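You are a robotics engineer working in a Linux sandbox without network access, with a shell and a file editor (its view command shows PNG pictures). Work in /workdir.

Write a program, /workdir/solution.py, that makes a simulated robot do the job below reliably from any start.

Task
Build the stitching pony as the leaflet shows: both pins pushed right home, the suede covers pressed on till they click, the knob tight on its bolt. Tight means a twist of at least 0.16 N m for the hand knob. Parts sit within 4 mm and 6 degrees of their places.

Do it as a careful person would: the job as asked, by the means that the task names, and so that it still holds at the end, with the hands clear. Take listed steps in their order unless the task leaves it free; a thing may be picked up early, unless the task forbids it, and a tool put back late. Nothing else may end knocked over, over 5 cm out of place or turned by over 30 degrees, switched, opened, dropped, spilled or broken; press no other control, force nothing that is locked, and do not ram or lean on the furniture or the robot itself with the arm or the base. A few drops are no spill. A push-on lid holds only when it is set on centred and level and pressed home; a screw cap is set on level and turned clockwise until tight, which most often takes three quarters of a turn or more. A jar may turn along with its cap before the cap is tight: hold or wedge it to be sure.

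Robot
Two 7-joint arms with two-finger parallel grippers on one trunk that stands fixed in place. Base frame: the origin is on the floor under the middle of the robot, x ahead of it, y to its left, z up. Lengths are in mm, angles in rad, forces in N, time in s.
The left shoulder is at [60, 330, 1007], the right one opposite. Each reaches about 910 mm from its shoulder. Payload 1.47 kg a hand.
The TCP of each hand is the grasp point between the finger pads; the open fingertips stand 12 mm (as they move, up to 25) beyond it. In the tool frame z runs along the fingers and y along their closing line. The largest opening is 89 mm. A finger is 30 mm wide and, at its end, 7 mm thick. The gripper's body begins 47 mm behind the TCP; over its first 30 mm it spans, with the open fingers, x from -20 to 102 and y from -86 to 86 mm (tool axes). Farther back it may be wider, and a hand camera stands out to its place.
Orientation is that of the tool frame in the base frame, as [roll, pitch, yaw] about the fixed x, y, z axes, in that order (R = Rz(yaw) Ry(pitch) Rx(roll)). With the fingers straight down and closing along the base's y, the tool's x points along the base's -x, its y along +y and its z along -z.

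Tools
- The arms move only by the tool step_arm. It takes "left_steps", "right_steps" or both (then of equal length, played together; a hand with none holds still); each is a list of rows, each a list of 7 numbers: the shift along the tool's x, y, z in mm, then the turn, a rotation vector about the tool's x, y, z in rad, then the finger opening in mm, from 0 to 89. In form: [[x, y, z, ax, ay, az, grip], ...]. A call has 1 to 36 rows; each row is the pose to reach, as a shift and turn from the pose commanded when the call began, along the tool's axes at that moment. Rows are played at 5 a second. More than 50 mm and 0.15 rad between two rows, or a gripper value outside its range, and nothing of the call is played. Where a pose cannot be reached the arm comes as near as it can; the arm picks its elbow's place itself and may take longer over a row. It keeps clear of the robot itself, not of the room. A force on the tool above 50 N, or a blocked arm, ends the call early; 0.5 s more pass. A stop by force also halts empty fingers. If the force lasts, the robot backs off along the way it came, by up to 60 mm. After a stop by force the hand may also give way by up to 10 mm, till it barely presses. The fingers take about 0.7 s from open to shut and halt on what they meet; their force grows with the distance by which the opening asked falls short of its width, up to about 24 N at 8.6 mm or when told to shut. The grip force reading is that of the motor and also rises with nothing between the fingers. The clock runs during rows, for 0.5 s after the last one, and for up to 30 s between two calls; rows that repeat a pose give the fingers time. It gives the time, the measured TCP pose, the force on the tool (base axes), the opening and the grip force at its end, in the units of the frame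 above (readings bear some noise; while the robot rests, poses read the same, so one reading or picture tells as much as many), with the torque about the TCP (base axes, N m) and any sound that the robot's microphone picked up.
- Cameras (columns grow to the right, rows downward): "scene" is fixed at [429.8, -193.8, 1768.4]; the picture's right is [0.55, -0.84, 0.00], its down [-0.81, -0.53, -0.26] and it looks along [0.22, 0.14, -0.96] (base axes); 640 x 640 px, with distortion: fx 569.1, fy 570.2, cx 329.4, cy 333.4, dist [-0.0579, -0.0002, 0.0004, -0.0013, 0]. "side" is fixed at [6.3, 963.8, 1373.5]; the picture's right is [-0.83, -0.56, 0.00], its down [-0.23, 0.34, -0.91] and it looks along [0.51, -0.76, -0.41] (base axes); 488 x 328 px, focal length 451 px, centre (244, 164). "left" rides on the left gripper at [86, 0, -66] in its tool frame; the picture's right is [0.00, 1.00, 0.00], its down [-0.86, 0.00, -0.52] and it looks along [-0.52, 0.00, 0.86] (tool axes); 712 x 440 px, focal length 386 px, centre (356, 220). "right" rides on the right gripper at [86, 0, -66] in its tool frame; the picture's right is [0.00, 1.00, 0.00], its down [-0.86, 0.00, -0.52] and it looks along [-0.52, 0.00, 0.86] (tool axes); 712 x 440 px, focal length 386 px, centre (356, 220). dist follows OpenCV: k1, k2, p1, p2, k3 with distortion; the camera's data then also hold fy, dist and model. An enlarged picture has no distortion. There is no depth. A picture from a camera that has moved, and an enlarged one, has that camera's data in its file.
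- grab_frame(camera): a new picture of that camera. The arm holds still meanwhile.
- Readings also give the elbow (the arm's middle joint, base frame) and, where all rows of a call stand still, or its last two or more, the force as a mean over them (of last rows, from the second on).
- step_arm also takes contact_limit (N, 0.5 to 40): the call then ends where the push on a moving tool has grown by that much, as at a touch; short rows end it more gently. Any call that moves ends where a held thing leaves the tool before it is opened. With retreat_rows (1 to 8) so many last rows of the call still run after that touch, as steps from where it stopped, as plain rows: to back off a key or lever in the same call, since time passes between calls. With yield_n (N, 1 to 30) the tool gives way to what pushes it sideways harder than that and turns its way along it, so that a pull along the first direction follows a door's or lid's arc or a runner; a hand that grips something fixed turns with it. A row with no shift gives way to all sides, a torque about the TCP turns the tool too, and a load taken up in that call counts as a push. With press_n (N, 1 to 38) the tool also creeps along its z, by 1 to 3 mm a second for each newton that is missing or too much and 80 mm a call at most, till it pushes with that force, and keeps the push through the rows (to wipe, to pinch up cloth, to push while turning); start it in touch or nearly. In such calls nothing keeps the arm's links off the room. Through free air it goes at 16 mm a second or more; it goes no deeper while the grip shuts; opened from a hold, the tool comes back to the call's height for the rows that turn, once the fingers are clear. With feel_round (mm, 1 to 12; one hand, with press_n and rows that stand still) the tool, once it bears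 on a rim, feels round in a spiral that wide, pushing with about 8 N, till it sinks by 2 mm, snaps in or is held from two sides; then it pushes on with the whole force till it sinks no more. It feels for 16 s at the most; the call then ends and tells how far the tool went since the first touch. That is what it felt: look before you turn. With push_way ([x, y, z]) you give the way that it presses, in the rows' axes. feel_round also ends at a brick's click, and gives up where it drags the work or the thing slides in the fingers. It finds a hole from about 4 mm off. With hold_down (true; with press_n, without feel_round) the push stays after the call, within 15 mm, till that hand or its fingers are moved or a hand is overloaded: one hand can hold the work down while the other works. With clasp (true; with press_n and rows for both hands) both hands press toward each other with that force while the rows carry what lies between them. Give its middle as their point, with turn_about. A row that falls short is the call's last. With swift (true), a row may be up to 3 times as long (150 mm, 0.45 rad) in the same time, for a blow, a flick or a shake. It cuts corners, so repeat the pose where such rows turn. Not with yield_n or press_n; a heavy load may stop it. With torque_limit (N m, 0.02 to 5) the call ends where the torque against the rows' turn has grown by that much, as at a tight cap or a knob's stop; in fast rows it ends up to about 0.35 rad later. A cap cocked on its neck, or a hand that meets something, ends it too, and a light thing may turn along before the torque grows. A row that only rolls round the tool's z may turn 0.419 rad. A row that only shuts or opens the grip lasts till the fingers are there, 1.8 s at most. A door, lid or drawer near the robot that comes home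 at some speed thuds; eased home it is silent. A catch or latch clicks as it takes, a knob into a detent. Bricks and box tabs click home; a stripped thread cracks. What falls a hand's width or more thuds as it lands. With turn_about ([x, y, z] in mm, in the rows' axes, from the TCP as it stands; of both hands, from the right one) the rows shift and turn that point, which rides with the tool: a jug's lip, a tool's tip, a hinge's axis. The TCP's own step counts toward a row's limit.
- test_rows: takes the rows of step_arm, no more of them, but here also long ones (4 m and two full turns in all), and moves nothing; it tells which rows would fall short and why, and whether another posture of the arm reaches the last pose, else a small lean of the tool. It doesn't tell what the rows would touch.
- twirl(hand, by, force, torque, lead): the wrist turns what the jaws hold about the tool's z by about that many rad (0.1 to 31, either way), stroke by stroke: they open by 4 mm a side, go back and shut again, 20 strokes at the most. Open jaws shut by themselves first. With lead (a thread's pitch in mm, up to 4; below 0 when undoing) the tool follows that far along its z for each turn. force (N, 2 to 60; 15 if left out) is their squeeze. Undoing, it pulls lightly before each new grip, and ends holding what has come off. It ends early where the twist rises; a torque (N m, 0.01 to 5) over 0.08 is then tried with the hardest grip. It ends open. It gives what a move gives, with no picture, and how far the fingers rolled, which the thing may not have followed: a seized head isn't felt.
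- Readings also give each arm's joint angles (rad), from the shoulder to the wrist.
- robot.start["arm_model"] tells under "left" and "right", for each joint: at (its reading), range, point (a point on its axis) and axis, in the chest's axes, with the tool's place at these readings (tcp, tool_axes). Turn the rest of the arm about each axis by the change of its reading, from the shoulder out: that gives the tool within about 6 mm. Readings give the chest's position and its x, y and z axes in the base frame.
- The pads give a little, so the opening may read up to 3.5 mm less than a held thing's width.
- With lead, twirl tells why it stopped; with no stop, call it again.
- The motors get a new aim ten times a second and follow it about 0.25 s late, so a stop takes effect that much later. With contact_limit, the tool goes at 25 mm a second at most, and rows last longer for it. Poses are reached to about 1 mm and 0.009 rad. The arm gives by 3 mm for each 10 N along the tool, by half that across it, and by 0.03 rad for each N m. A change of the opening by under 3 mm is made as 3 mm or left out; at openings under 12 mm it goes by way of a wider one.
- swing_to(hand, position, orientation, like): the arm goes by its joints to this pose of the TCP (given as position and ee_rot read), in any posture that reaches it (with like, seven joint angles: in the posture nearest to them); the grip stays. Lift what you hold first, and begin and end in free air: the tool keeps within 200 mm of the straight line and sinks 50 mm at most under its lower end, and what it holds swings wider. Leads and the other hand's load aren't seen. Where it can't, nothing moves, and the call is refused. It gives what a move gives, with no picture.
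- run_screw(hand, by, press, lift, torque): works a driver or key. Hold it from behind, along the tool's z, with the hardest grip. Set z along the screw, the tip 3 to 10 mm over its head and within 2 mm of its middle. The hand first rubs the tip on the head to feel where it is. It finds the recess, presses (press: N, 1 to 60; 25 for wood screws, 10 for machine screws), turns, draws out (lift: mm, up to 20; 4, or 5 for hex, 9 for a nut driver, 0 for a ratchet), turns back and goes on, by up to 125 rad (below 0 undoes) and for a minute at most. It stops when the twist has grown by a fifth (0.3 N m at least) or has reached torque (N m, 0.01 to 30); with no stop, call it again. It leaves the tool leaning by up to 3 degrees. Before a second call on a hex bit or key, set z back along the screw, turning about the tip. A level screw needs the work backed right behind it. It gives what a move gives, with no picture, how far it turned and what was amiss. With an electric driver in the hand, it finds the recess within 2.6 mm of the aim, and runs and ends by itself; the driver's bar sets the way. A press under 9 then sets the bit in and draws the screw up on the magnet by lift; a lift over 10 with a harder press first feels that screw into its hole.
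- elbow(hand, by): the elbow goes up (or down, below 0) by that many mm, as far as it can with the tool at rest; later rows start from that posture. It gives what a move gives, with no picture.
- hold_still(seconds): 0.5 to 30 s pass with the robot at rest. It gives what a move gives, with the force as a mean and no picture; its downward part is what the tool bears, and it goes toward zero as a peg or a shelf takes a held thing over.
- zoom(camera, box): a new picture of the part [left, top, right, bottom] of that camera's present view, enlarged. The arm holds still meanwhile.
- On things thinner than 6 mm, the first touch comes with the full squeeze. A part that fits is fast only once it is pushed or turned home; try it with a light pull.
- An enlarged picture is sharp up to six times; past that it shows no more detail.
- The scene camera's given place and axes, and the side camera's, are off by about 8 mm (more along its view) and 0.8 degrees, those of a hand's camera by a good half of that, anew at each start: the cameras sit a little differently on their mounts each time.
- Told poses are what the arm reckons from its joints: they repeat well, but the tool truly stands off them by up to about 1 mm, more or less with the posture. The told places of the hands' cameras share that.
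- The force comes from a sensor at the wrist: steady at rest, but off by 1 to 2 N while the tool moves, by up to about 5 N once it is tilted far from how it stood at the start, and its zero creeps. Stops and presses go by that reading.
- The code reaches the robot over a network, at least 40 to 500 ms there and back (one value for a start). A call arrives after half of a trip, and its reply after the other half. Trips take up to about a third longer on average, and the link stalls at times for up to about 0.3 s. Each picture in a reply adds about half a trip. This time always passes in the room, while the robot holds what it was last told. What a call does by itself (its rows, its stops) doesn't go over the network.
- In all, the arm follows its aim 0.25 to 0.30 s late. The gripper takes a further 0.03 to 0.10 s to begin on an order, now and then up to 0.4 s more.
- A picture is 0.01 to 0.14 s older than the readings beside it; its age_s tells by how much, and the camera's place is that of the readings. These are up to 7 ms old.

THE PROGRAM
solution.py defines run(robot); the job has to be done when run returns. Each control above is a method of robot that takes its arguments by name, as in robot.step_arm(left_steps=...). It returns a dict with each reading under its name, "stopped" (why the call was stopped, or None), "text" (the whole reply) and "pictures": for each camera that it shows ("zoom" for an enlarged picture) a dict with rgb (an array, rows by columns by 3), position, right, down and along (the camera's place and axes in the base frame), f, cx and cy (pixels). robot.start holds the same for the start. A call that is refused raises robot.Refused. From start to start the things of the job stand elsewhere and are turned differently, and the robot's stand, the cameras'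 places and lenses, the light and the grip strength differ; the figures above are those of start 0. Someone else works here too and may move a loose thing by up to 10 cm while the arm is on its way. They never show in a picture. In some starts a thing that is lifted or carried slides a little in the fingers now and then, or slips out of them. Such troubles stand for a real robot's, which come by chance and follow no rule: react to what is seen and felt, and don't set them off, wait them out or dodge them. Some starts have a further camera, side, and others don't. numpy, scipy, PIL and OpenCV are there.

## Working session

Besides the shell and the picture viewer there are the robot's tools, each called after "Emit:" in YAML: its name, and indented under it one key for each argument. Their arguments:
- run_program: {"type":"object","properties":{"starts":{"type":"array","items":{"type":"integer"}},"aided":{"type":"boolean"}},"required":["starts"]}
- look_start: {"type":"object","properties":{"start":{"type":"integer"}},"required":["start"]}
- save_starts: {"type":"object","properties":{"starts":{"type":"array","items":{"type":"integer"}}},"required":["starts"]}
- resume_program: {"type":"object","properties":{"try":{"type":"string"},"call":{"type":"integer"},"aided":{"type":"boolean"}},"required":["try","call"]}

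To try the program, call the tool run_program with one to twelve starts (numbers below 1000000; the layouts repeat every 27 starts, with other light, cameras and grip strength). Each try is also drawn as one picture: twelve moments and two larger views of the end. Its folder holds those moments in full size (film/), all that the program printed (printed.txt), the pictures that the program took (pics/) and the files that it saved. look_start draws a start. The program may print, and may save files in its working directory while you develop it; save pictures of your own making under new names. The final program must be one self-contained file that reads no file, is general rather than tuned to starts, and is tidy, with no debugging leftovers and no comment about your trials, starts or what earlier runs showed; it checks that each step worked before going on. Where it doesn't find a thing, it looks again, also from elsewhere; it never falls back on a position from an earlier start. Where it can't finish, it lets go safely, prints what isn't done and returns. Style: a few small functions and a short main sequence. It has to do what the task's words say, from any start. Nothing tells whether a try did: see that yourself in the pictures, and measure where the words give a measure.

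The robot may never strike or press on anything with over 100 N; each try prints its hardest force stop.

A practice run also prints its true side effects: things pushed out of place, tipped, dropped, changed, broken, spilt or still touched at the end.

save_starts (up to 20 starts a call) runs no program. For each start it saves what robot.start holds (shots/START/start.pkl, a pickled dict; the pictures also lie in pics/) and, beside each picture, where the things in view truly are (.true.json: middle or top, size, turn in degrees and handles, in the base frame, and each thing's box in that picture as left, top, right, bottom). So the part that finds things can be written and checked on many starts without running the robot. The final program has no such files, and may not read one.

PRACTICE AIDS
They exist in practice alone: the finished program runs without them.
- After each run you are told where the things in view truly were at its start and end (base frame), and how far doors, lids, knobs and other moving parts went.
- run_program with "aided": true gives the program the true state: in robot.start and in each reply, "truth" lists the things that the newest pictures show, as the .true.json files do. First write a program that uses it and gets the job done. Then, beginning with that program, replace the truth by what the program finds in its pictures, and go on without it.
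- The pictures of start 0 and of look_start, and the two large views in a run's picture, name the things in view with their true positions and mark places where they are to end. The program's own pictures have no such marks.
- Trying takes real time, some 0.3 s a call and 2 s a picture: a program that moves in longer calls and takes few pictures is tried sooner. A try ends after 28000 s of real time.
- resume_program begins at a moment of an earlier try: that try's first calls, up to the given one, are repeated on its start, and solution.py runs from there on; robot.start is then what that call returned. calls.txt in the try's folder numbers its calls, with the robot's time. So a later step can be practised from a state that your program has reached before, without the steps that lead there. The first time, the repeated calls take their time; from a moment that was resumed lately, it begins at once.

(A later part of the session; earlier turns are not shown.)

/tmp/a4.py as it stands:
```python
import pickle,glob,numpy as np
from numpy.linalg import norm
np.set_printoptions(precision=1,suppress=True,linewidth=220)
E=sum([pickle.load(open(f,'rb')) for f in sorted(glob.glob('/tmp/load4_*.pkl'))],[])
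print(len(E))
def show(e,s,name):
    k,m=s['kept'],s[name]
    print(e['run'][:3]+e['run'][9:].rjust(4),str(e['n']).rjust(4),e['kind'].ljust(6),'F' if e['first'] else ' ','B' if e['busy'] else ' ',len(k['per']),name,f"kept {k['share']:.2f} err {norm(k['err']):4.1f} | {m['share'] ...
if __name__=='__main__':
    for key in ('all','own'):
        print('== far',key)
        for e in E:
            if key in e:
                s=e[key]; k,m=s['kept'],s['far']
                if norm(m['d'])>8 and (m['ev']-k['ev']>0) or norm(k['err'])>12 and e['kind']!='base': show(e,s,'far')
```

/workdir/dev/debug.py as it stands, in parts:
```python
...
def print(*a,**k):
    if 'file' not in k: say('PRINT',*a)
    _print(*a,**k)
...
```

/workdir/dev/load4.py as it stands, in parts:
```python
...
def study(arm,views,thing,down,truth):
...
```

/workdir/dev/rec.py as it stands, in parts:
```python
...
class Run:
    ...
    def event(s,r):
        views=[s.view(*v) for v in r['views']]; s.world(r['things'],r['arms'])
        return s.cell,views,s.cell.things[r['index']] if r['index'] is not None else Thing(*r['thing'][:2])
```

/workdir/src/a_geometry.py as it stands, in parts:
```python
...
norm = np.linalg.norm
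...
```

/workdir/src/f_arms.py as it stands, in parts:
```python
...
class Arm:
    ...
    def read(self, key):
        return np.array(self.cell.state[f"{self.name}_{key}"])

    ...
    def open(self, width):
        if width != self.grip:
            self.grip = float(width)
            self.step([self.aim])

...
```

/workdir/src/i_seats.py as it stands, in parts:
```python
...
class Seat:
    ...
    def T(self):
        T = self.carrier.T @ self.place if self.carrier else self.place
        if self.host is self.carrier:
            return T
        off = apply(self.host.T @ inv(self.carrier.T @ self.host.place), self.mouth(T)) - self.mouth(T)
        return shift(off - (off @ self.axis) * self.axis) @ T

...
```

```bash
cd /workdir; cat > /tmp/a5.py <<'EOF'
exec(open('/tmp/a4.py').read().split("if __name__")[0])
for key in ('all','own'):
    print('== far',key); last=None
    for e in E:
        if key in e:
            s=e[key]; k,n,m=s['kept'],s['near'],s['far']
            if norm(m['d']-n['d'])>4 and m['ev']>max(k['ev'],n['ev']) and last!=(e['run'],e['kind'],e['first']):
                last=(e['run'],e['kind'],e['first'])
                show(e,s,'far'); print(' '*24,f"near {n['share']:.2f} err {norm(n['err']):.1f} gain {n['ev']-k['ev']:.0f}",np.subtract(n['per'],k['per']).round())
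EOF
python3 /tmp/a5.py | cut -c1-190
```

```text
1481
== far all
040  19  159 jaw    F   1 far kept 0.45 err 23.0 | 0.81 err  1.1 gain   43 per [58] [153] d [12.6  0.2 20.2] r [-0.   1.3  0. ] pen 1
                         near 0.53 err 18.8 gain 8 [11.]
040  19  163 jaw        1 far kept 0.47 err 23.1 | 0.81 err  0.7 gain   41 per [56] [153] d [12.4  0.2 20.3] r [-0.   0.8  0. ] pen -0
                         near 0.53 err 19.1 gain 6 [9.]
040   4  885 post       1 far kept 0.54 err  9.7 | 0.86 err 20.4 gain   22 per [37] [95] d [-19.7  -0.   21.8] r [ 0.2 -2.5  0.2] pen -14
                         near 0.53 err 11.1 gain -1 [1.]
041  34  918 bolt   F   1 far kept 0.20 err  2.8 | 0.57 err 21.6 gain   19 per [34] [113] d [-15.    0.2  18.6] r [-0.3 -2.6 -0.2] pen -12
                         near 0.41 err 3.8 gain 12 [17.]
042 141   96 spacer F   2 far kept 0.28 err 20.3 | 0.89 err  1.9 gain  105 per [40 80] [76, 130] d [-6.  -0.4 18. ] r [0.  7.6 0. ] pen 0
                         near 0.40 err 18.6 gain 19 [ 8. 12.]
042  54  230 jaw    F   3 far kept 0.45 err 14.2 | 0.85 err  0.7 gain  232 per [97 68 82] [126, 192, 297] d [10.4 -1.3  8.9] r [ 0.1 -0.8 -0.1] pen 1
                         near 0.56 err 11.5 gain 56 [46. 15.  2.]
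042  54  569 knob   F   3 far kept 0.38 err 14.3 | 0.72 err  1.7 gain  101 per [51 22 43] [132, 100, 113] d [-0.1 -0.  12.6] r [-0.3 -1.3  0.1] pen 2
                         near 0.43 err 13.8 gain 13 [-1. 13.  5.]
042  54  582 knob     B 3 far kept 0.39 err 13.9 | 0.78 err  2.0 gain   80 per [49  0 47] [133, 0, 111] d [ 0.5 -0.  12.8] r [-0.3 -0.9 -0.1] pen 1
                         near 0.42 err 14.9 gain 6 [2. 0. 6.]
== far own
042 141   96 spacer F   1 far kept 0.29 err 20.4 | 0.89 err  1.8 gain   28 per [43] [76] d [-6.  -0.4 18.1] r [0.  7.7 0. ] pen 0
                         near 0.56 err 23.4 gain 11 [14.]
042  54  230 jaw    F   1 far kept 0.09 err 14.0 | 0.90 err  1.4 gain   84 per [99] [126] d [10.1 -1.3  9.8] r [ 0.  -0.5 -0.1] pen 0
                         near 0.50 err 10.0 gain 39 [45.]
042  54  569 knob   F   1 far kept 0.41 err 13.9 | 0.79 err  2.0 gain   38 per [53] [132] d [ 0.1 -0.  12.4] r [-0.1 -1.3  0.1] pen 2
                         near 0.55 err 6.7 gain 13 [20.]
```

```bash
cd /workdir; cat > /tmp/a6.py <<'EOF'
exec(open('/tmp/a4.py').read().split("if __name__")[0])
def clear(s): k,n=s['kept'],s['near']; return min(n['ev']-k['ev'],n['per'][0]-k['per'][0])
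print('== single, clear>18')
for e in E:
    for key in ('all','own'):
        if key in e and len(e[key]['kept']['per'])==1 and clear(e[key])>18: show(e,e[key],'near')
print('== busy, clear>8')
for e in E:
    if e['busy'] and len(e['cams'])>1 and clear(e['all'])>8 and not(e['run'].endswith('54') and e['kind']=='knob'): show(e,e['all'],'near')
EOF
python3 /tmp/a6.py | cut -c1-170
```

```text
1481
== single, clear>18
040   0   68 base   F   1 near kept 0.76 err  1.2 | 0.84 err  0.9 gain   24 per [26] [317] d [ 0.9 -0.6  0.1] r [ 0.1  0.1 -0.2] pen 13
040   0   71 base       1 near kept 0.77 err  1.6 | 0.84 err  1.4 gain   21 per [22] [317] d [ 0.1 -0.5 -0.2] r [-0.2 -0.2  0.1] pen 0
040   0  181 jaw    F   1 near kept 0.63 err  1.4 | 0.91 err  1.5 gain   30 per [32] [106] d [ 1.2 -0.6  0.3] r [ 0.  -0.4 -0. ] pen 14
040   0  280 pin    F   1 near kept 0.58 err  1.1 | 0.86 err  1.1 gain   28 per [30] [100] d [ 0.1 -1.4 -1. ] r [ 0.7  2.1 -1. ] pen 14
040   0  672 wax    F   1 near kept 0.65 err  1.8 | 0.92 err  2.0 gain   28 per [30] [106] d [ 0.1 -0.9 -0.8] r [-0.5 -0.9  1. ] pen 14
040   0  743 reel   F   1 near kept 0.56 err  1.8 | 0.86 err  2.2 gain   49 per [52] [172] d [-0.2 -0.8 -0.9] r [-0.3  0.8  0. ] pen 15
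040   1   73 base   F   1 near kept 0.79 err  1.8 | 0.90 err  2.3 gain   28 per [32] [261] d [-2.1 -0.8 -0.7] r [-0.  -0.  -0.1] pen 15
040   1  147 jaw    F   1 near kept 0.34 err  3.3 | 0.79 err  2.4 gain   27 per [30] [62] d [ 0.6  0.8 -1.1] r [-0.  -0.7  0.1] pen 13
040   1  227 jaw    F   1 near kept 0.48 err  0.8 | 0.91 err  0.8 gain   43 per [47] [104] d [ 0.1 -0.9  0.3] r [ 0.1 -0.7 -0.1] pen 13
040   1  697 knob   F   1 near kept 0.58 err  3.1 | 0.76 err  2.2 gain   23 per [25] [137] d [-0.3  0.6 -1.2] r [ 0.9  0.3 -0.2] pen 13
040   1  839 wax    F   1 near kept 0.57 err  2.9 | 0.91 err  2.8 gain   35 per [40] [104] d [ 0.8  1.6 -2.6] r [-0.3 -3.8 -2.1] pen 13
040   1  928 post   F   1 near kept 0.35 err  4.0 | 0.80 err  1.7 gain   32 per [35] [72] d [-2.5  0.7  1.4] r [-0.8 -8.8  1.2] pen 18
040   1  965 reel   F   1 near kept 0.60 err  1.9 | 0.85 err  3.9 gain   47 per [50] [174] d [ 3.   0.3 -0.4] r [1.2 5.7 0.7] pen 14
040  14  101 spacer F   1 near kept 0.32 err  1.2 | 0.89 err  5.2 gain   24 per [25] [48] d [3.5 0.  3.7] r [-0.   8.7  0. ] pen 12
040  14  372 cover  F   1 near kept 0.68 err  2.3 | 0.88 err  2.0 gain   29 per [30] [145] d [-1.1 -0.  -0.4] r [ 0.3  3.3 -0.2] pen 11
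040  15   69 base   F   1 near kept 0.77 err  1.8 | 0.91 err  1.5 gain   39 per [41] [288] d [1.  0.7 0.2] r [-0.  -0.4 -0. ] pen 12
040  15  404 cover  F   1 near kept 0.67 err  2.1 | 0.83 err  3.1 gain   19 per [20] [121] d [-2.3 -0.2  2.6] r [-0.1 -1.4 -0.4] pen 11
040  15  719 wax    F   1 near kept 0.65 err  2.4 | 0.94 err  1.3 gain   32 per [34] [112] d [-1.   0.9  0.6] r [ 0.  -0.4 -1.2] pen 14
040  15  787 reel   F   1 near kept 0.63 err  1.7 | 0.80 err  0.6 gain   24 per [25] [152] d [-1.4  0.4  0.5] r [ 0.9 -1.2 -0. ] pen 15
040  16   67 base   F   1 near kept 0.81 err  1.7 | 0.92 err  1.5 gain   31 per [32] [278] d [0.6 0.6 0.3] r [-0.1  0.  -0.1] pen 13
040  16  134 jaw    F   1 near kept 0.66 err  2.3 | 0.91 err  1.9 gain   26 per [27] [104] d [0.9 0.5 1.3] r [-0.1 -0.1  0.1] pen 14
040  16  166 jaw    F   1 near kept 0.47 err  2.1 | 0.91 err  1.2 gain   29 per [31] [66] d [1.7 0.6 0.4] r [-0.  -1.2  0. ] pen 12
040  16  681 wax    F   1 near kept 0.74 err  1.5 | 0.94 err  2.1 gain   21 per [23] [108] d [ 3.   0.5 -1.7] r [-0.1 -1.4 -0.8] pen 17
040  16  713 post   F   1 near kept 0.54 err  2.6 | 0.85 err  1.2 gain   19 per [20] [60] d [1.9 0.1 1.9] r [ 0.   1.9 -0.1] pen 13
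040  17  134 jaw    F   1 near kept 0.33 err  6.7 | 0.74 err  1.9 gain   65 per [72] [177] d [4.8 0.9 3.8] r [-0.1  0.5  0. ] pen 10
040  17  167 jaw    F   1 near kept 0.50 err  1.8 | 0.72 err  2.2 gain   32 per [34] [151] d [-0.1  0.8  0. ] r [-0.1 -0.  -0. ] pen 13
040  17  391 bolt   F   1 near kept 0.63 err  2.5 | 0.86 err  2.3 gain   25 per [26] [102] d [-0.9  0.8 -1.5] r [-0.2 -0.4 -0.6] pen 15
040  18  288 pin    F   1 near kept 0.64 err  3.7 | 0.88 err  2.0 gain   22 per [24] [105] d [-1.8 -0.2 -5.3] r [0.3 6.2 0.1] pen 17
040  18  390 cover  F   1 near kept 0.72 err  1.6 | 0.85 err  3.0 gain   25 per [26] [189] d [-1.7  0.   0.8] r [ 0.8  3.8 -0.4] pen 15
040  18  426 cover  F   1 near kept 0.72 err  2.2 | 0.93 err  2.7 gain   29 per [30] [134] d [-1.  -0.   1.1] r [-0.4 -6.   0.4] pen 10
040  18  462 bolt   F   1 near kept 0.56 err  3.5 | 0.87 err  5.3 gain   27 per [28] [72] d [ 0.5 -1.2 -1.8] r [ 0.6 -3.2  1. ] pen 16
040  19   69 base   F   1 near kept 0.74 err  1.0 | 0.92 err  0.7 gain   53 per [55] [285] d [-0.2 -0.8  0.5] r [-0.2 -0.   0. ] pen 13
040  19  487 cover  F   1 near kept 0.48 err  4.0 | 0.81 err  5.8 gain   41 per [43] [129] d [ 0.8  0.1 -5.2] r [ 0.2 -6.1 -0.3] pen 14
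040  19  749 knob   F   1 near kept 0.63 err  0.9 | 0.77 err  1.5 gain   19 per [20] [138] d [ 0.1 -0.3 -0.8] r [-0.5  3.8  0.5] pen 13
040  19  891 wax    F   1 near kept 0.60 err  3.9 | 0.93 err  1.6 gain   34 per [37] [107] d [-3.1 -0.8 -0.2] r [-0.3 -1.1  0.9] pen 11
040  19  951 reel   F   1 near kept 0.43 err  2.8 | 0.78 err  1.9 gain   62 per [64] [176] d [ 2.1 -0.5 -0. ] r [-0.8 -0.8 -0. ] pen 13
040   4   70 base   F   1 near kept 0.74 err  1.1 | 0.87 err  0.6 gain   34 per [36] [280] d [0.4 0.8 0.3] r [-0.1 -0.2  0.1] pen 13
040   4  104 spacer F   1 near kept 0.57 err  1.0 | 0.92 err  1.0 gain   25 per [27] [73] d [ 1.   0.7 -0.7] r [-0.  -0.2  0. ] pen 15
040   4  200 jaw    F   1 near kept 0.39 err  2.0 | 0.92 err  1.5 gain   66 per [72] [134] d [-1.   1.1  1.5] r [-0.1 -0.2  0.1] pen 13
040   4  246 jaw    F   1 near kept 0.36 err  1.1 | 0.89 err  2.0 gain   58 per [64] [118] d [-0.6  1.1  0.6] r [-0.1  0.6  0.1] pen 14
040   4  441 cover  F   1 near kept 0.67 err  3.4 | 0.81 err  3.0 gain   27 per [29] [205] d [-0.4  0.1  0.2] r [-1.2  2.7  1. ] pen 9
040   4  607 knob   F   1 near kept 0.33 err  5.2 | 0.76 err  1.7 gain   61 per [64] [143] d [-2.4  0.6 -2.4] r [0.3 2.1 0.1] pen 15
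040   4  751 wax    F   1 near kept 0.66 err  2.6 | 0.92 err  2.2 gain   27 per [29] [107] d [-0.2  0.9 -0.6] r [ 0.2 -0.6 -1.2] pen 14
040   4  797 post   F   1 near kept 0.51 err  2.5 | 0.77 err  2.1 gain   20 per [21] [69] d [-1.2 -0.1 -0.4] r [0.6 1.3 0.3] pen 16
040   4 1204 reel   F   1 near kept 0.57 err  2.7 | 0.88 err  3.3 gain   38 per [40] [129] d [-0.8  0.5 -1.1] r [ 1.6 -3.8  0.7] pen 15
040   6  224 jaw    F   1 near kept 0.54 err  1.9 | 0.88 err  1.7 gain   35 per [37] [102] d [-0.8  0.7  1.6] r [-0.   0.2  0. ] pen 14
040   6  344 pin    F   1 near kept 0.45 err  4.9 | 0.75 err 11.2 gain   26 per [29] [93] d [ 1.2 -0.1 10.2] r [ 0.1 10.8  0.2] pen 8
040   6  622 knob   F   1 near kept 0.60 err  1.6 | 0.79 err  1.3 gain   27 per [29] [146] d [-1.2  0.5 -0.5] r [ 0.6  3.  -0.1] pen 12
040   6  765 wax    F   1 near kept 0.63 err  2.2 | 0.93 err  1.9 gain   30 per [33] [106] d [-0.4  1.1 -1.4] r [-0.1 -0.4 -1.6] pen 14
040   6  796 post   F   1 near kept 0.45 err  2.1 | 0.85 err  1.9 gain   30 per [32] [75] d [ 0.   0.7 -0.3] r [-0.8  5.4  1.1] pen 15
041 116   73 base   F   1 near kept 0.80 err  1.5 | 0.90 err  0.9 gain   28 per [29] [295] d [-1.3  0.4  1.5] r [ 0.1 -0.2  0. ] pen 12
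041 116  138 jaw    F   1 near kept 0.61 err  1.7 | 0.77 err  1.7 gain   33 per [34] [204] d [0.4 0.6 0.5] r [-0.1 -0.   0. ] pen 14
041 116  181 jaw    F   1 near kept 0.73 err  0.9 | 0.90 err  0.9 gain   18 per [19] [104] d [-0.   0.4  0.6] r [-0.   0.5  0.1] pen 14
041 144  179 jaw    F   1 near kept 0.65 err  1.6 | 0.86 err  0.8 gain   22 per [23] [106] d [1.5 0.3 1.3] r [ 0.  -0.1 -0. ] pen 12
041 144  374 bolt   F   1 near kept 0.56 err  1.3 | 0.82 err  1.7 gain   26 per [27] [96] d [ 0.2  1.  -0.9] r [-0.2 -0.2 -0.9] pen 15
041 172   69 base   F   1 near kept 0.79 err  1.5 | 0.92 err  1.1 gain   37 per [40] [287] d [-1.1 -0.7 -0.2] r [-0.4 -0.4 -0.1] pen 12
041 172  132 jaw    F   1 near kept 0.51 err  0.5 | 0.89 err  0.8 gain   24 per [26] [64] d [ 0.5 -0.7 -0.2] r [ 0.  -0.4 -0.1] pen 14
041 172  179 jaw    F   1 near kept 0.43 err  2.1 | 0.62 err  2.0 gain   38 per [46] [236] d [-1.8 -1.3  0.4] r [-0.1 -0.5 -0.1] pen 12
041 172  366 cover  F   1 near kept 0.77 err  3.2 | 0.90 err  1.4 gain   18 per [21] [160] d [ 2.4  0.1 -2.8] r [ 0.4  3.9 -0.4] pen 12
041 172  725 wax    F   1 near kept 0.65 err  2.4 | 0.93 err  1.3 gain   32 per [34] [112] d [-1.4 -0.9 -1. ] r [-0.1 -0.4  1.1] pen 13
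041 200  131 jaw    F   1 near kept 0.50 err  2.2 | 0.68 err  1.7 gain   23 per [28] [148] d [-0.6  1.1  1.4] r [-0.   0.3  0.1] pen 15
041 200  218 pin    F   1 near kept 0.44 err  0.4 | 0.73 err  6.6 gain   20 per [24] [78] d [-5.2  1.   3.8] r [-0.1  2.4 -0.9] pen 11
041 200  324 cover  F   1 near kept 0.72 err  2.2 | 0.93 err  1.5 gain   28 per [30] [135] d [ 0.2  0.  -1.2] r [ 2.  -3.9 -1.3] pen 12
041 200  447 cover  F   1 near kept 0.67 err  0.7 | 0.89 err  1.9 gain   40 per [41] [187] d [-1.7 -0.  -0.6] r [-0.1  4.7  0.1] pen 11
041 228   71 base   F   1 near kept 0.76 err  2.0 | 0.89 err  2.1 gain   36 per [38] [301] d [ 0.5  0.7 -0.3] r [-0.   0.1 -0.1] pen 14
041 228  103 spacer F   1 near kept 0.60 err  2.2 | 0.92 err  2.1 gain   23 per [25] [73] d [1.3 0.7 0.2] r [-0.  0.  0.] pen 13
041 228  139 jaw    F   1 near kept 0.56 err  1.2 | 0.86 err  1.5 gain   31 per [33] [104] d [-0.6  0.7 -0.3] r [-0.1 -0.2  0.1] pen 15
041 228  262 pin    F   1 near kept 0.62 err  2.6 | 0.79 err  8.2 gain   18 per [21] [97] d [ 0.1 -0.6  9. ] r [ 0.3 10.4  0.8] pen 9
041 228  342 cover  F   1 near kept 0.52 err  1.4 | 0.79 err  1.0 gain   32 per [36] [121] d [-1.9 -0.9  1.1] r [ 1.   0.9 -0. ] pen 12
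041 228  345 cover      1 near kept 0.55 err  1.3 | 0.81 err  1.9 gain   29 per [33] [115] d [-2.1 -1.   1.4] r [ 1.  -0.9  0.2] pen 0
041 228  742 wax    F   1 near kept 0.69 err  2.2 | 0.93 err  1.7 gain   26 per [28] [112] d [0.  0.8 0.4] r [ 0.2  0.4 -1.1] pen 14
041 228  806 reel   F   1 near kept 0.68 err  2.1 | 0.82 err  1.9 gain   27 per [28] [175] d [-0.6  0.5 -0.3] r [ 0.8 -0.7  0. ] pen 14
041 256   72 base   F   1 near kept 0.74 err  0.8 | 0.89 err  0.6 gain   47 per [50] [297] d [ 1.1  0.8 -0.5] r [-0.  -0.1  0.2] pen 14
041 256  131 spacer F   1 near kept 0.52 err  0.4 | 0.88 err  1.5 gain   24 per [27] [70] d [ 1.2  0.9 -0.5] r [ 0.  -0.1  0.1] pen 14
041 256  712 wax    F   1 near kept 0.69 err  1.0 | 0.93 err  1.2 gain   27 per [29] [113] d [ 0.3  0.9 -0.2] r [-0.  -0.8 -1.3] pen 13
041  29   66 base   F   1 near kept 0.74 err  2.7 | 0.92 err  2.6 gain   56 per [59] [295] d [-1.  -0.8 -0.2] r [ 0.1 -0.3 -0.2] pen 13
041  29   94 spacer F   1 near kept 0.56 err  2.1 | 0.91 err  1.9 gain   25 per [27] [73] d [-0.  -0.8  0.1] r [ 0.  -0.4 -0. ] pen 14
041  29  129 jaw    F   1 near kept 0.30 err  0.8 | 0.85 err  1.4 gain   35 per [38] [63] d [ 0.1 -0.9  1.2] r [ 0.   0.1 -0.1] pen 15
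041  29  179 jaw    F   1 near kept 0.55 err  1.3 | 0.88 err  2.0 gain   40 per [42] [120] d [ 0.4 -0.7  1.1] r [ 0. -0. -0.] pen 11
041  29  274 pin    F   1 near kept 0.58 err  1.5 | 0.79 err  4.0 gain   18 per [19] [83] d [-0.7 -0.6  3.5] r [-0.2  4.9  0.4] pen 13
041  29  691 wax    F   1 near kept 0.62 err  3.9 | 0.93 err  2.7 gain   34 per [36] [112] d [-2.8 -0.8 -0.2] r [-0.4 -1.7  0.7] pen 12
041  29  759 reel   F   1 near kept 0.66 err  1.9 | 0.80 err  1.9 gain   26 per [27] [172] d [-0.9 -0.5 -0.3] r [-0.3 -0.8 -0.2] pen 14
041  29  763 reel       1 near kept 0.65 err  2.1 | 0.79 err  1.9 gain   20 per [21] [131] d [-0.3 -0.5  0.2] r [-0.1 -0.4 -0.2] pen -4
041  34   70 base   F   1 near kept 0.74 err  1.5 | 0.89 err  1.1 gain   42 per [44] [303] d [1.2 0.8 0.5] r [-0.2 -0.3  0.3] pen 13
041  34  134 jaw    F   1 near kept 0.50 err  1.5 | 0.77 err  2.0 gain   26 per [27] [93] d [0.6 0.6 0.8] r [-0.  -0.4  0. ] pen 13
041  34  180 jaw    F   1 near kept 0.45 err  2.1 | 0.88 err  1.0 gain   50 per [54] [120] d [0.4 0.9 1.4] r [-0.1 -0.2  0. ] pen 12
041  34  216 pin    F   1 near kept 0.50 err  1.4 | 0.72 err  5.5 gain   27 per [29] [118] d [0.3 0.9 7.2] r [ 0.1  8.6 -0.8] pen 14
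041  34  349 cover  F   1 near kept 0.62 err  2.1 | 0.93 err  4.4 gain   31 per [33] [108] d [-2.2 -0.   3.6] r [ 0.3  2.2 -0.2] pen 16
041  34  443 bolt       1 near kept 0.31 err  2.0 | 0.59 err  2.0 gain   18 per [28] [110] d [-1.8  1.   0.2] r [-5.1  1.3  0.2] pen -0
041  34 1156 cover      1 near kept 0.75 err  1.3 | 0.87 err  3.5 gain   23 per [25] [159] d [ 3.4 -0.  -2.4] r [-0.1 -1.1  0.2] pen 4
041  57   70 base   F   1 near kept 0.76 err  1.5 | 0.91 err  1.1 gain   42 per [45] [272] d [ 0.7 -0.9  0.5] r [ 0.1 -0.1 -0. ] pen 12
041  57  311 cover  F   1 near kept 0.70 err  1.0 | 0.94 err  1.9 gain   26 per [27] [105] d [-0.3 -0.   1.2] r [-0.1  6.5  0. ] pen 12
041  57  314 cover      1 near kept 0.71 err  1.5 | 0.94 err  2.0 gain   25 per [26] [104] d [0.1 0.  1. ] r [-0.1  6.5 -0. ] pen -2
041  57  344 cover  F   1 near kept 0.63 err  2.4 | 0.92 err  1.2 gain   55 per [58] [194] d [2.  0.1 1.2] r [-0.6  9.9  0.2] pen 11
041  57  379 cover  F   1 near kept 0.81 err  0.7 | 0.84 err  2.1 gain   19 per [22] [132] d [ 0.2 -0.  -2.2] r [ -0.2 -10.7   0.2] pen 10
041  57  826 knob   F   1 near kept 0.63 err  0.5 | 0.76 err  0.4 gain   19 per [20] [143] d [ 0.1 -0.5  0.5] r [-0.2  5.   0.1] pen 14
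041  57  965 wax    F   1 near kept 0.66 err  1.5 | 0.93 err  0.9 gain   35 per [37] [112] d [ 0.7 -0.8  1. ] r [-0.3  4.   1.1] pen 14
041  57 1009 post   F   1 near kept 0.60 err  1.0 | 0.85 err  0.7 gain   19 per [20] [74] d [ 0.5 -0.5  0.3] r [ 0.4 -3.5 -0.8] pen 12
041  86  184 jaw    F   1 near kept 0.61 err  1.8 | 0.79 err  3.8 gain   24 per [29] [155] d [-0.4 -0.6  5.5] r [ 0.  -0.7  0. ] pen 10
041  86  385 pin    F   1 near kept 0.54 err  2.5 | 0.80 err  2.4 gain   22 per [22] [80] d [-1.3  0.5 -1.7] r [-0.4 -0.5 -0.6] pen 15
041  86  474 cover  F   1 near kept 0.71 err  1.5 | 0.94 err  0.8 gain   25 per [27] [106] d [2.  0.1 1.7] r [ 0.4  5.8 -0.4] pen 14
041  86  477 cover      1 near kept 0.77 err  2.1 | 0.94 err  1.5 gain   19 per [20] [106] d [0.9 0.1 0.2] r [ 0.4  5.  -0.4] pen -1
042 112  210 jaw    F   1 near kept 0.36 err  4.9 | 0.91 err  0.3 gain   33 per [37] [64] d [ 4.4 -0.7  1.3] r [ 0.  -2.7 -0. ] pen 11
042 176  137 jaw    F   1 near kept 0.57 err  1.8 | 0.80 err  1.5 gain   38 per [40] [174] d [ 0.5 -0.7 -0.7] r [-0.  0. -0.] pen 14
042 176  172 jaw    F   1 near kept 0.60 err  1.1 | 0.82 err  1.4 gain   33 per [35] [153] d [ 1.4 -0.6  1.3] r [ 0.   0.1 -0. ] pen 15
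042 176  208 pin    F   1 near kept 0.61 err  1.2 | 0.78 err  2.2 gain   18 per [20] [102] d [-0.3 -0.6  1.2] r [-0.2 -1.9  0.2] pen 8
042 176  343 cover  F   1 near kept 0.66 err  2.5 | 0.93 err  2.3 gain   38 per [39] [135] d [0.9 0.  2.3] r [-0.2  0.7  0. ] pen 14
042 176  491 washer F   1 near kept 0.42 err  4.6 | 0.87 err  2.3 gain   39 per [41] [87] d [4.4 0.1 0.6] r [-0.1 -2.7  0.2] pen 10
042 176  692 wax    F   1 near kept 0.56 err  4.7 | 0.95 err  1.7 gain   41 per [44] [109] d [-4.5  0.   0.4] r [-0.   2.2 -0. ] pen 11
042 204  189 jaw    F   1 near kept 0.64 err  0.9 | 0.82 err  0.6 gain   24 per [25] [139] d [-0.  -0.5  1.2] r [ 0.   0.6 -0. ] pen 12
042 204  332 cover  F   1 near kept 0.76 err  3.0 | 0.93 err  1.3 gain   22 per [24] [135] d [-2.8  0.   2.7] r [-0.1 -2.2 -0. ] pen 15
042 204  360 cover  F   1 near kept 0.58 err  1.3 | 0.76 err  3.8 gain   19 per [23] [115] d [ 1.5  1.  -1.6] r [ 0.4  1.9 -1.7] pen 16
042 204  566 knob   F   1 near kept 0.68 err  2.3 | 0.85 err  3.2 gain   20 per [23] [131] d [-4.2  0.3  2.4] r [-0.1  0.2  0.1] pen 10
042 204  735 knob   F   1 near kept 0.64 err  1.7 | 0.77 err  0.8 gain   19 per [20] [146] d [-0.2 -0.1  1.2] r [-0.   3.6  0.6] pen 13
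042 204  738 knob       1 near kept 0.68 err  1.6 | 0.80 err  0.9 gain   18 per [19] [146] d [-0.  -0.1  0.9] r [-0.1  3.9  0.5] pen 1
042 232  155 jaw    F   1 near kept 0.25 err  2.0 | 0.78 err  1.4 gain   51 per [57] [106] d [-0.7 -1.1  1.8] r [ 0.   1.2 -0.1] pen 14
042 232  188 jaw    F   1 near kept 0.51 err  6.2 | 0.91 err  0.9 gain   23 per [29] [66] d [ 6.1 -0.4  1. ] r [ 0.  -1.7 -0. ] pen 7
042 232  279 pin    F   1 near kept 0.65 err  2.0 | 0.82 err  1.3 gain   18 per [19] [108] d [ 0.5 -0.7  2.9] r [0.1 1.9 0.5] pen 15
042 232  416 bolt   F   1 near kept 0.70 err  1.1 | 0.83 err  2.6 gain   18 per [19] [67] d [-0.2 -0.1 -1.8] r [ 0.  -3.5  0. ] pen 15
042 232  862 wax    F   1 near kept 0.58 err  3.7 | 0.89 err  2.2 gain   30 per [33] [106] d [-2.  -1.2  1.1] r [-0.3 -0.5  1.5] pen 13
042 232  899 post   F   1 near kept 0.46 err  1.1 | 0.78 err  1.0 gain   22 per [23] [68] d [ 0.1 -0.7  0. ] r [ 1.2  0.1 -0.9] pen 15
042 260   68 base   F   1 near kept 0.74 err  2.1 | 0.87 err  2.0 gain   38 per [41] [315] d [-0.4 -0.8  0.6] r [ 0.   0.  -0.4] pen 13
042 260  142 jaw    F   1 near kept 0.44 err  1.8 | 0.79 err  1.3 gain   52 per [56] [153] d [ 0.6 -0.9  1.2] r [ 0.1 -0.2 -0. ] pen 13
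042 260  179 jaw    F   1 near kept 0.58 err  1.3 | 0.79 err  2.3 gain   32 per [33] [152] d [-0.5 -0.6  0.9] r [0.1 0.4 0. ] pen 12
042 260 1013 knob   F   1 near kept 0.64 err  2.0 | 0.80 err  1.7 gain   21 per [23] [145] d [-0.2 -0.6 -0.6] r [-0.8  1.6 -0.3] pen 14
042 260 1152 wax    F   1 near kept 0.60 err  1.4 | 0.92 err  0.9 gain   37 per [39] [113] d [-1.6 -0.8 -1.2] r [-0.4 -0.9  0.9] pen 15
042 288   73 base   F   1 near kept 0.70 err  1.9 | 0.90 err  1.6 gain   57 per [62] [299] d [0.3 1.2 1.2] r [-0.2 -0.   0.2] pen 12
042 288  103 spacer F   1 near kept 0.51 err  2.3 | 0.87 err  1.8 gain   28 per [33] [85] d [1.  1.1 0.2] r [-0.   0.5  0. ] pen 12
042 288  384 cover  F   1 near kept 0.72 err  0.9 | 0.92 err  0.7 gain   26 per [27] [132] d [-1.5 -0.  -0.3] r [ 0.  -5.3  0.1] pen 11
042 288  434 bolt   F   1 near kept 0.71 err  2.3 | 0.86 err  4.9 gain   19 per [19] [72] d [-0.6  0.3 -2.5] r [-0.1 -3.3 -0.2] pen 15
042 288  688 wax    F   1 near kept 0.66 err  2.3 | 0.92 err  1.9 gain   25 per [29] [107] d [-0.8  1.4 -0.6] r [ 0.1  0.1 -1.9] pen 13
042 288  725 post   F   1 near kept 0.51 err  2.2 | 0.77 err  1.5 gain   19 per [20] [71] d [-1.3  0.6 -0.1] r [-1.  -1.   0.4] pen 16
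042 288  758 reel       1 near kept 0.54 err  1.5 | 0.72 err  1.0 gain   20 per [23] [107] d [-0.4  0.5  0.2] r [-0.1  8.5  0.6] pen -3
042 316   68 base   F   1 near kept 0.70 err  2.0 | 0.85 err  1.0 gain   46 per [51] [316] d [-0.4  1.2 -0.5] r [-0.4 -0.6  0.1] pen 13
042 316   91 base   F   1 near kept 0.68 err  1.6 | 0.91 err  0.9 gain   53 per [58] [238] d [-1.1  1.2 -0.1] r [-0.2  0.   0.2] pen 14
042 316  174 jaw    F   1 near kept 0.56 err  8.7 | 0.90 err  1.7 gain   38 per [45] [126] d [ 5.5 -0.1  5.1] r [ 0.   0.4 -0. ] pen 6
042 316  352 cover  F   1 near kept 0.63 err  3.5 | 0.93 err  2.8 gain   25 per [26] [79] d [ 0.3 -0.   0.5] r [-0.   5.9  0. ] pen 13
042 316  696 wax    F   1 near kept 0.65 err  2.9 | 0.91 err  1.2 gain   25 per [29] [106] d [-0.4  1.5 -1.5] r [ 0.1  0.1 -2.1] pen 14
042 316  857 reel   F   1 near kept 0.56 err  2.6 | 0.77 err  1.2 gain   32 per [36] [164] d [-1.7  0.8 -0.6] r [ 0.5 -1.1  0.4] pen 14
042  54  117 base   F   1 near kept 0.59 err  2.1 | 0.87 err  1.2 gain   88 per [95] [325] d [-1.2 -1.3  1. ] r [-0. -0.  0.] pen 12
042  54  196 jaw    F   1 near kept 0.32 err  1.5 | 0.76 err  0.8 gain   66 per [72] [165] d [ 0.6 -1.2  2.3] r [0.1 0.8 0. ] pen 12
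042  54  230 jaw    F   1 near kept 0.09 err 14.0 | 0.50 err 10.0 gain   39 per [45] [112] d [ 7.2 -0.2 -0.3] r [ 0.  -0.4 -0. ] pen 9
042  54  684 knob       1 near kept 0.31 err  3.3 | 0.81 err  6.4 gain   63 per [67] [128] d [-5.8  0.1 -1.6] r [ 0.  -0.5  0.2] pen -3
042  82   72 base   F   1 near kept 0.63 err  4.1 | 0.93 err  1.1 gain   84 per [86] [277] d [-2.1  0.1  3.8] r [ 0.   0.8 -0.1] pen 9
042  82  137 base   F   1 near kept 0.77 err  1.0 | 0.88 err  1.2 gain   35 per [38] [331] d [-0.5  0.7 -1.7] r [ 0.  -0.6  0.3] pen 13
042  82  205 jaw    F   1 near kept 0.47 err  1.0 | 0.89 err  1.3 gain   47 per [52] [119] d [-0.8  1.1 -0.8] r [-0.   0.2  0.1] pen 17
042  82  550 knob   F   1 near kept 0.63 err  0.9 | 0.79 err  5.7 gain   19 per [23] [138] d [-4.6  0.4  2.6] r [ 0.1 -0.9 -0. ] pen 10
042  82  691 wax    F   1 near kept 0.63 err  1.2 | 0.91 err  1.7 gain   30 per [33] [113] d [ 0.4  1.2 -0.8] r [ 0.2  1.2 -1.6] pen 14
042  82  727 post   F   1 near kept 0.40 err  2.4 | 0.83 err  1.5 gain   32 per [33] [73] d [ 0.9  0.7 -0.4] r [-0.8  1.4  1.2] pen 15
== busy, clear>8
040  14  502 washer   B 2 near kept 0.76 err  0.5 | 0.84 err  3.4 gain   11 per [13  0] [65, 0] d [ 2.7  0.4 -2.1] r [-0.3 -5.8 -0.6] pen -4
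040  16  507 washer   B 2 near kept 0.81 err  1.8 | 0.87 err  6.1 gain   10 per [13  0] [59, 0] d [ 3.1  0.2 -3.1] r [-0.2 -4.1 -0.3] pen -4
040  18  474 bolt     B 3 near kept 0.84 err  2.6 | 0.88 err  5.4 gain   20 per [17  0  4] [74, 0, 174] d [-1.4 -0.9 -2.8] r [ 0.4 -4.9  0.7] pen 14
040  19  408 pin      B 3 near kept 0.60 err  1.1 | 0.80 err  2.3 gain   13 per [14  0  0] [55, 0, 0] d [ 1.9 -0.1  2.1] r [-0.   4.9  0.1] pen -14
040   4  506 bolt     B 3 near kept 0.64 err  2.7 | 0.82 err  1.7 gain   42 per [20  0 31] [100, 0, 159] d [ 0.2  1.3 -1.9] r [-4.6 -4.2 -0. ] pen 1
040   4  513 bolt     B 3 near kept 0.64 err  3.3 | 0.80 err  2.3 gain   43 per [19  0 26] [102, 0, 164] d [ 0.1  1.5 -1.1] r [-0.6 -3.4 -1.4] pen 1
040   4  568 washer   B 3 near kept 0.76 err  3.2 | 0.86 err  2.8 gain    8 per [9 0 0] [80, 0, 0] d [-0.3  0.6  0.3] r [-0.3 -0.2  0.9] pen 15
041 256  299 pin      B 3 near kept 0.62 err  0.9 | 0.75 err  1.0 gain   10 per [10  0  1] [51, 0, 15] d [ 0.9 -0.2  0.9] r [0.1 3.8 0.2] pen -14
041  29  285 pin      B 3 near kept 0.60 err  2.2 | 0.79 err  3.2 gain   39 per [11  0 29] [83, 0, 124] d [ 2.8 -0.7  0.9] r [-0.1  1.4  0.6] pen 16
041  29  292 pin      B 3 near kept 0.74 err  1.9 | 0.83 err  1.2 gain   15 per [11  0  4] [78, 0, 112] d [-0.4 -0.  -2.3] r [0.1 0.  0.1] pen 2
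041  29  433 bolt     B 3 near kept 0.74 err  1.0 | 0.81 err  1.2 gain   20 per [13  0  8] [99, 0, 189] d [ 0.3 -0.3 -0.6] r [-0.1  0.6 -0.2] pen 16
041  57  286 pin      B 3 near kept 0.58 err  0.8 | 0.76 err  3.7 gain   10 per [11  0  0] [50, 0, 0] d [ 2.6 -0.1  3.4] r [-0.   6.9  0.1] pen -14
041  57  437 bolt     B 3 near kept 0.59 err  3.4 | 0.81 err  1.7 gain   39 per [12  0 37] [76, 0, 137] d [ 2.   2.8 -0.2] r [-5.1  1.7 -0.7] pen 1
041  57  465 bolt     B 3 near kept 0.65 err  3.5 | 0.80 err  0.8 gain   26 per [ 8  0 23] [79, 0, 134] d [0.5 2.9 0.3] r [ 0.3  0.6 -3.8] pen 1
041  57  472 bolt     B 3 near kept 0.64 err  4.2 | 0.79 err  2.5 gain   27 per [12  0 23] [82, 0, 137] d [ 0.2  2.4 -0.4] r [-4.9 -0.3 -0.6] pen 0
041  57  479 bolt     B 3 near kept 0.65 err  3.8 | 0.78 err  2.1 gain   23 per [ 9  0 19] [79, 0, 133] d [1.1 2.9 0.2] r [ 0.2  1.1 -3.8] pen 1
041  57  493 bolt     B 3 near kept 0.64 err  4.0 | 0.81 err  1.8 gain   31 per [12  0 24] [78, 0, 133] d [0.9 2.9 0.7] r [ 0.2  1.4 -3.8] pen 1
041  57  500 bolt     B 3 near kept 0.62 err  3.9 | 0.79 err  1.7 gain   28 per [ 9  0 28] [81, 0, 136] d [0.7 2.7 0.6] r [-5.1  1.4 -0.9] pen 1
041  57  844 knob     B 3 near kept 0.76 err  1.1 | 0.80 err  0.7 gain   11 per [9 0 3] [146, 0, 98] d [ 0.7 -0.2 -0.4] r [0.2 2.5 0.2] pen -4
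041  86  730 knob     B 3 near kept 0.73 err  1.5 | 0.78 err  1.2 gain   12 per [9 0 4] [133, 0, 99] d [-1.7 -0.1  1.3] r [ 0.2 -0.6 -0.3] pen -4
042 204  497 washer   B 2 near kept 0.86 err  1.2 | 0.87 err  1.9 gain   11 per [12  0] [66, 0] d [ 0.7  0.1 -1.1] r [-0.1 -2.7  0. ] pen -3
042 232  251 pin      B 2 near kept 0.60 err  1.5 | 0.77 err  2.4 gain   11 per [12  0] [51, 0] d [ 1.9 -0.4  2.3] r [-0.   5.4  0.3] pen -14
042 232  428 bolt     B 3 near kept 0.84 err  1.3 | 0.84 err  3.4 gain   12 per [14  0 -1] [66, 0, 132] d [-1.4  0.4 -2.6] r [-0.2 -4.3 -0.3] pen 13
042 232  712 knob     B 3 near kept 0.65 err  1.3 | 0.68 err  0.9 gain   10 per [11  0  1] [137, 0, 159] d [-0.2 -0.7  0.1] r [-0.1  4.5  0.2] pen 14
042 232  722 knob     B 3 near kept 0.68 err  0.8 | 0.71 err  0.8 gain    9 per [9 0 1] [142, 0, 146] d [-0.2 -0.4  0.4] r [-0.2  0.8  0.4] pen 2
042 260  508 bolt     B 3 near kept 0.69 err  1.9 | 0.83 err  2.6 gain   38 per [15  0 25] [64, 0, 157] d [-0.8 -1.2 -2.5] r [ 0.5 -4.2  0.5] pen 13
042 260  515 bolt     B 3 near kept 0.77 err  2.6 | 0.79 err  6.1 gain   11 per [11  0  0] [87, 0, 145] d [-1.2 -1.1 -3.6] r [ 0.4 -4.8  0.8] pen 1
042 288  247 pin      B 3 near kept 0.53 err  1.4 | 0.74 err  2.8 gain   12 per [13  0  0] [51, 0, 0] d [ 2.2 -0.2  3. ] r [0.1 6.5 0.2] pen -14
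042 288  291 pin      B 3 near kept 0.66 err  1.0 | 0.82 err  0.5 gain   28 per [12  0 17] [74, 0, 114] d [1.2 0.5 0. ] r [ 0.1  2.7 -0.3] pen 16
042 316  514 washer   B 3 near kept 0.75 err  2.0 | 0.79 err  2.2 gain    9 per [13  0 -3] [56, 0, 7] d [ 0.6  0.4 -1.2] r [-0.4 -3.7 -0.4] pen -2
042  82  301 pin      B 3 near kept 0.55 err  1.8 | 0.72 err  3.5 gain   10 per [14  0  0] [60, 0, 0] d [4.4 0.1 0.8] r [-0.   7.3 -0.1] pen -14
042  82  464 bolt     B 3 near kept 0.82 err  0.9 | 0.85 err  1.9 gain   10 per [8 0 2] [45, 0, 155] d [-0.6 -0.5 -0.1] r [ 0.  -0.5  0.4] pen 15
```

```bash
cd /workdir; cat > /tmp/a7.py <<'EOF'
exec(open('/tmp/a4.py').read().split("if __name__")[0])
import collections
S=collections.defaultdict(list)
for e in E:
    s=e['all']; k=s['kept']; m=max(s['near'],s['far'],key=lambda m:m['ev'])
    g=np.subtract(m['per'],k['per']); tot=m['ev']-k['ev']
    old=min(tot,g[0])>(8 if len(g)>1 else 30)
    new=min(tot,g[0])>(8 if g[1:].sum()>8 else 30)
    if old!=new and m['pen']>-3 and np.isfinite(k['err']).all(): S[e['kind'],e['busy']].append((norm(k['err']),norm(m['err']),norm(m['d']),norm(m['r'])))
for key,v in sorted(S.items()):
    v=np.array(v); print(key,len(v),'kept',v[:,0].mean().round(1),'slid',v[:,1].mean().round(1),'worse>1:',(v[:,1]>v[:,0]+1).sum(),'better>1:',(v[:,1]<v[:,0]-1).sum(),'move',v[:,2].mean().round(1),v[:,3].mean().round(1))
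EOF
python3 /tmp/a7.py
cat > /tmp/h2.py <<'EOF'
import sys; sys.argv=sys.argv[:1]
exec(open('/workdir/dev/load4.py').read())
R=Run('042_start112')
for r in R.recs:
    if r['what']=='recheck' and r['n'] in(257,270):
        cell,views,thing=R.event(r); arm=cell.left; jaw=arm.load
        s=study(arm,views[:1],jaw,-arm.T[2,:3],r['truth'])
        for k,m in s.items(): print(r['n'],k,f"{m['share']:.2f} ev {m['ev']:.0f}",np.round(m['per']),m['cnt'],m['err'],m['d'],m['r'])
EOF
OMP_NUM_THREADS=1 OPENBLAS_NUM_THREADS=1 python3 /tmp/h2.py
```

```text
1481
('bolt', False) 2 kept 1.2 slid 1.4 worse>1: 0 better>1: 0 move 1.2 0.7
('bolt', True) 4 kept 1.8 slid 4.2 worse>1: 3 better>1: 0 move 2.8 3.7
('cover', False) 6 kept 1.4 slid 2.0 worse>1: 2 better>1: 0 move 1.7 6.3
('jaw', False) 8 kept 1.7 slid 1.2 worse>1: 0 better>1: 1 move 1.6 0.5
('knob', False) 6 kept 1.6 slid 1.5 worse>1: 0 better>1: 0 move 0.9 2.0
('knob', True) 2 kept 1.0 slid 0.9 worse>1: 0 better>1: 0 move 0.6 2.7
('pin', False) 3 kept 1.5 slid 1.1 worse>1: 0 better>1: 0 move 1.3 1.1
('pin', True) 1 kept 1.9 slid 1.2 worse>1: 0 better>1: 0 move 2.3 0.1
('post', False) 5 kept 2.6 slid 2.2 worse>1: 0 better>1: 1 move 0.8 1.3
('reel', False) 4 kept 1.8 slid 1.8 worse>1: 0 better>1: 0 move 1.5 2.1
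('spacer', False) 6 kept 1.8 slid 1.4 worse>1: 0 better>1: 0 move 1.1 0.3
('washer', False) 5 kept 2.2 slid 1.5 worse>1: 0 better>1: 1 move 1.5 1.7
('washer', True) 3 kept 2.1 slid 2.3 worse>1: 0 better>1: 0 move 1.1 2.5
('wax', False) 7 kept 1.7 slid 1.6 worse>1: 0 better>1: 0 move 0.9 1.8
257 kept 0.21 ev -26 [-26.] [104] [ 2.7  8.3 50.7] [ 0. -0.  0.] [ 0.   0.5 -0. ]
257 near 0.27 ev -21 [-20.] [106] [ 2.8  8.1 49.4] [0.8 0.1 1.1] [-0.   3.1  0. ]
257 far 0.40 ev -19 [-4.] [72] [ 2.2  7.9 22.9] [19.3 -0.1 20. ] [-0.   3.3 -0. ]
270 kept 0.22 ev -25 [-25.] [104] [-3.  23.7 31.7] [-0.  0. -0.] [ 0.  -0.2 -0. ]
270 near 0.29 ev -19 [-18.] [106] [-2.9 24.6 29.8] [1.9 0.1 0.7] [-0.  -3.1  0. ]
270 far 0.37 ev -23 [-8.] [90] [-1.7 24.8  0.2] [23.4 -0.1 21.2] [-0.  -5.8  0. ]
```

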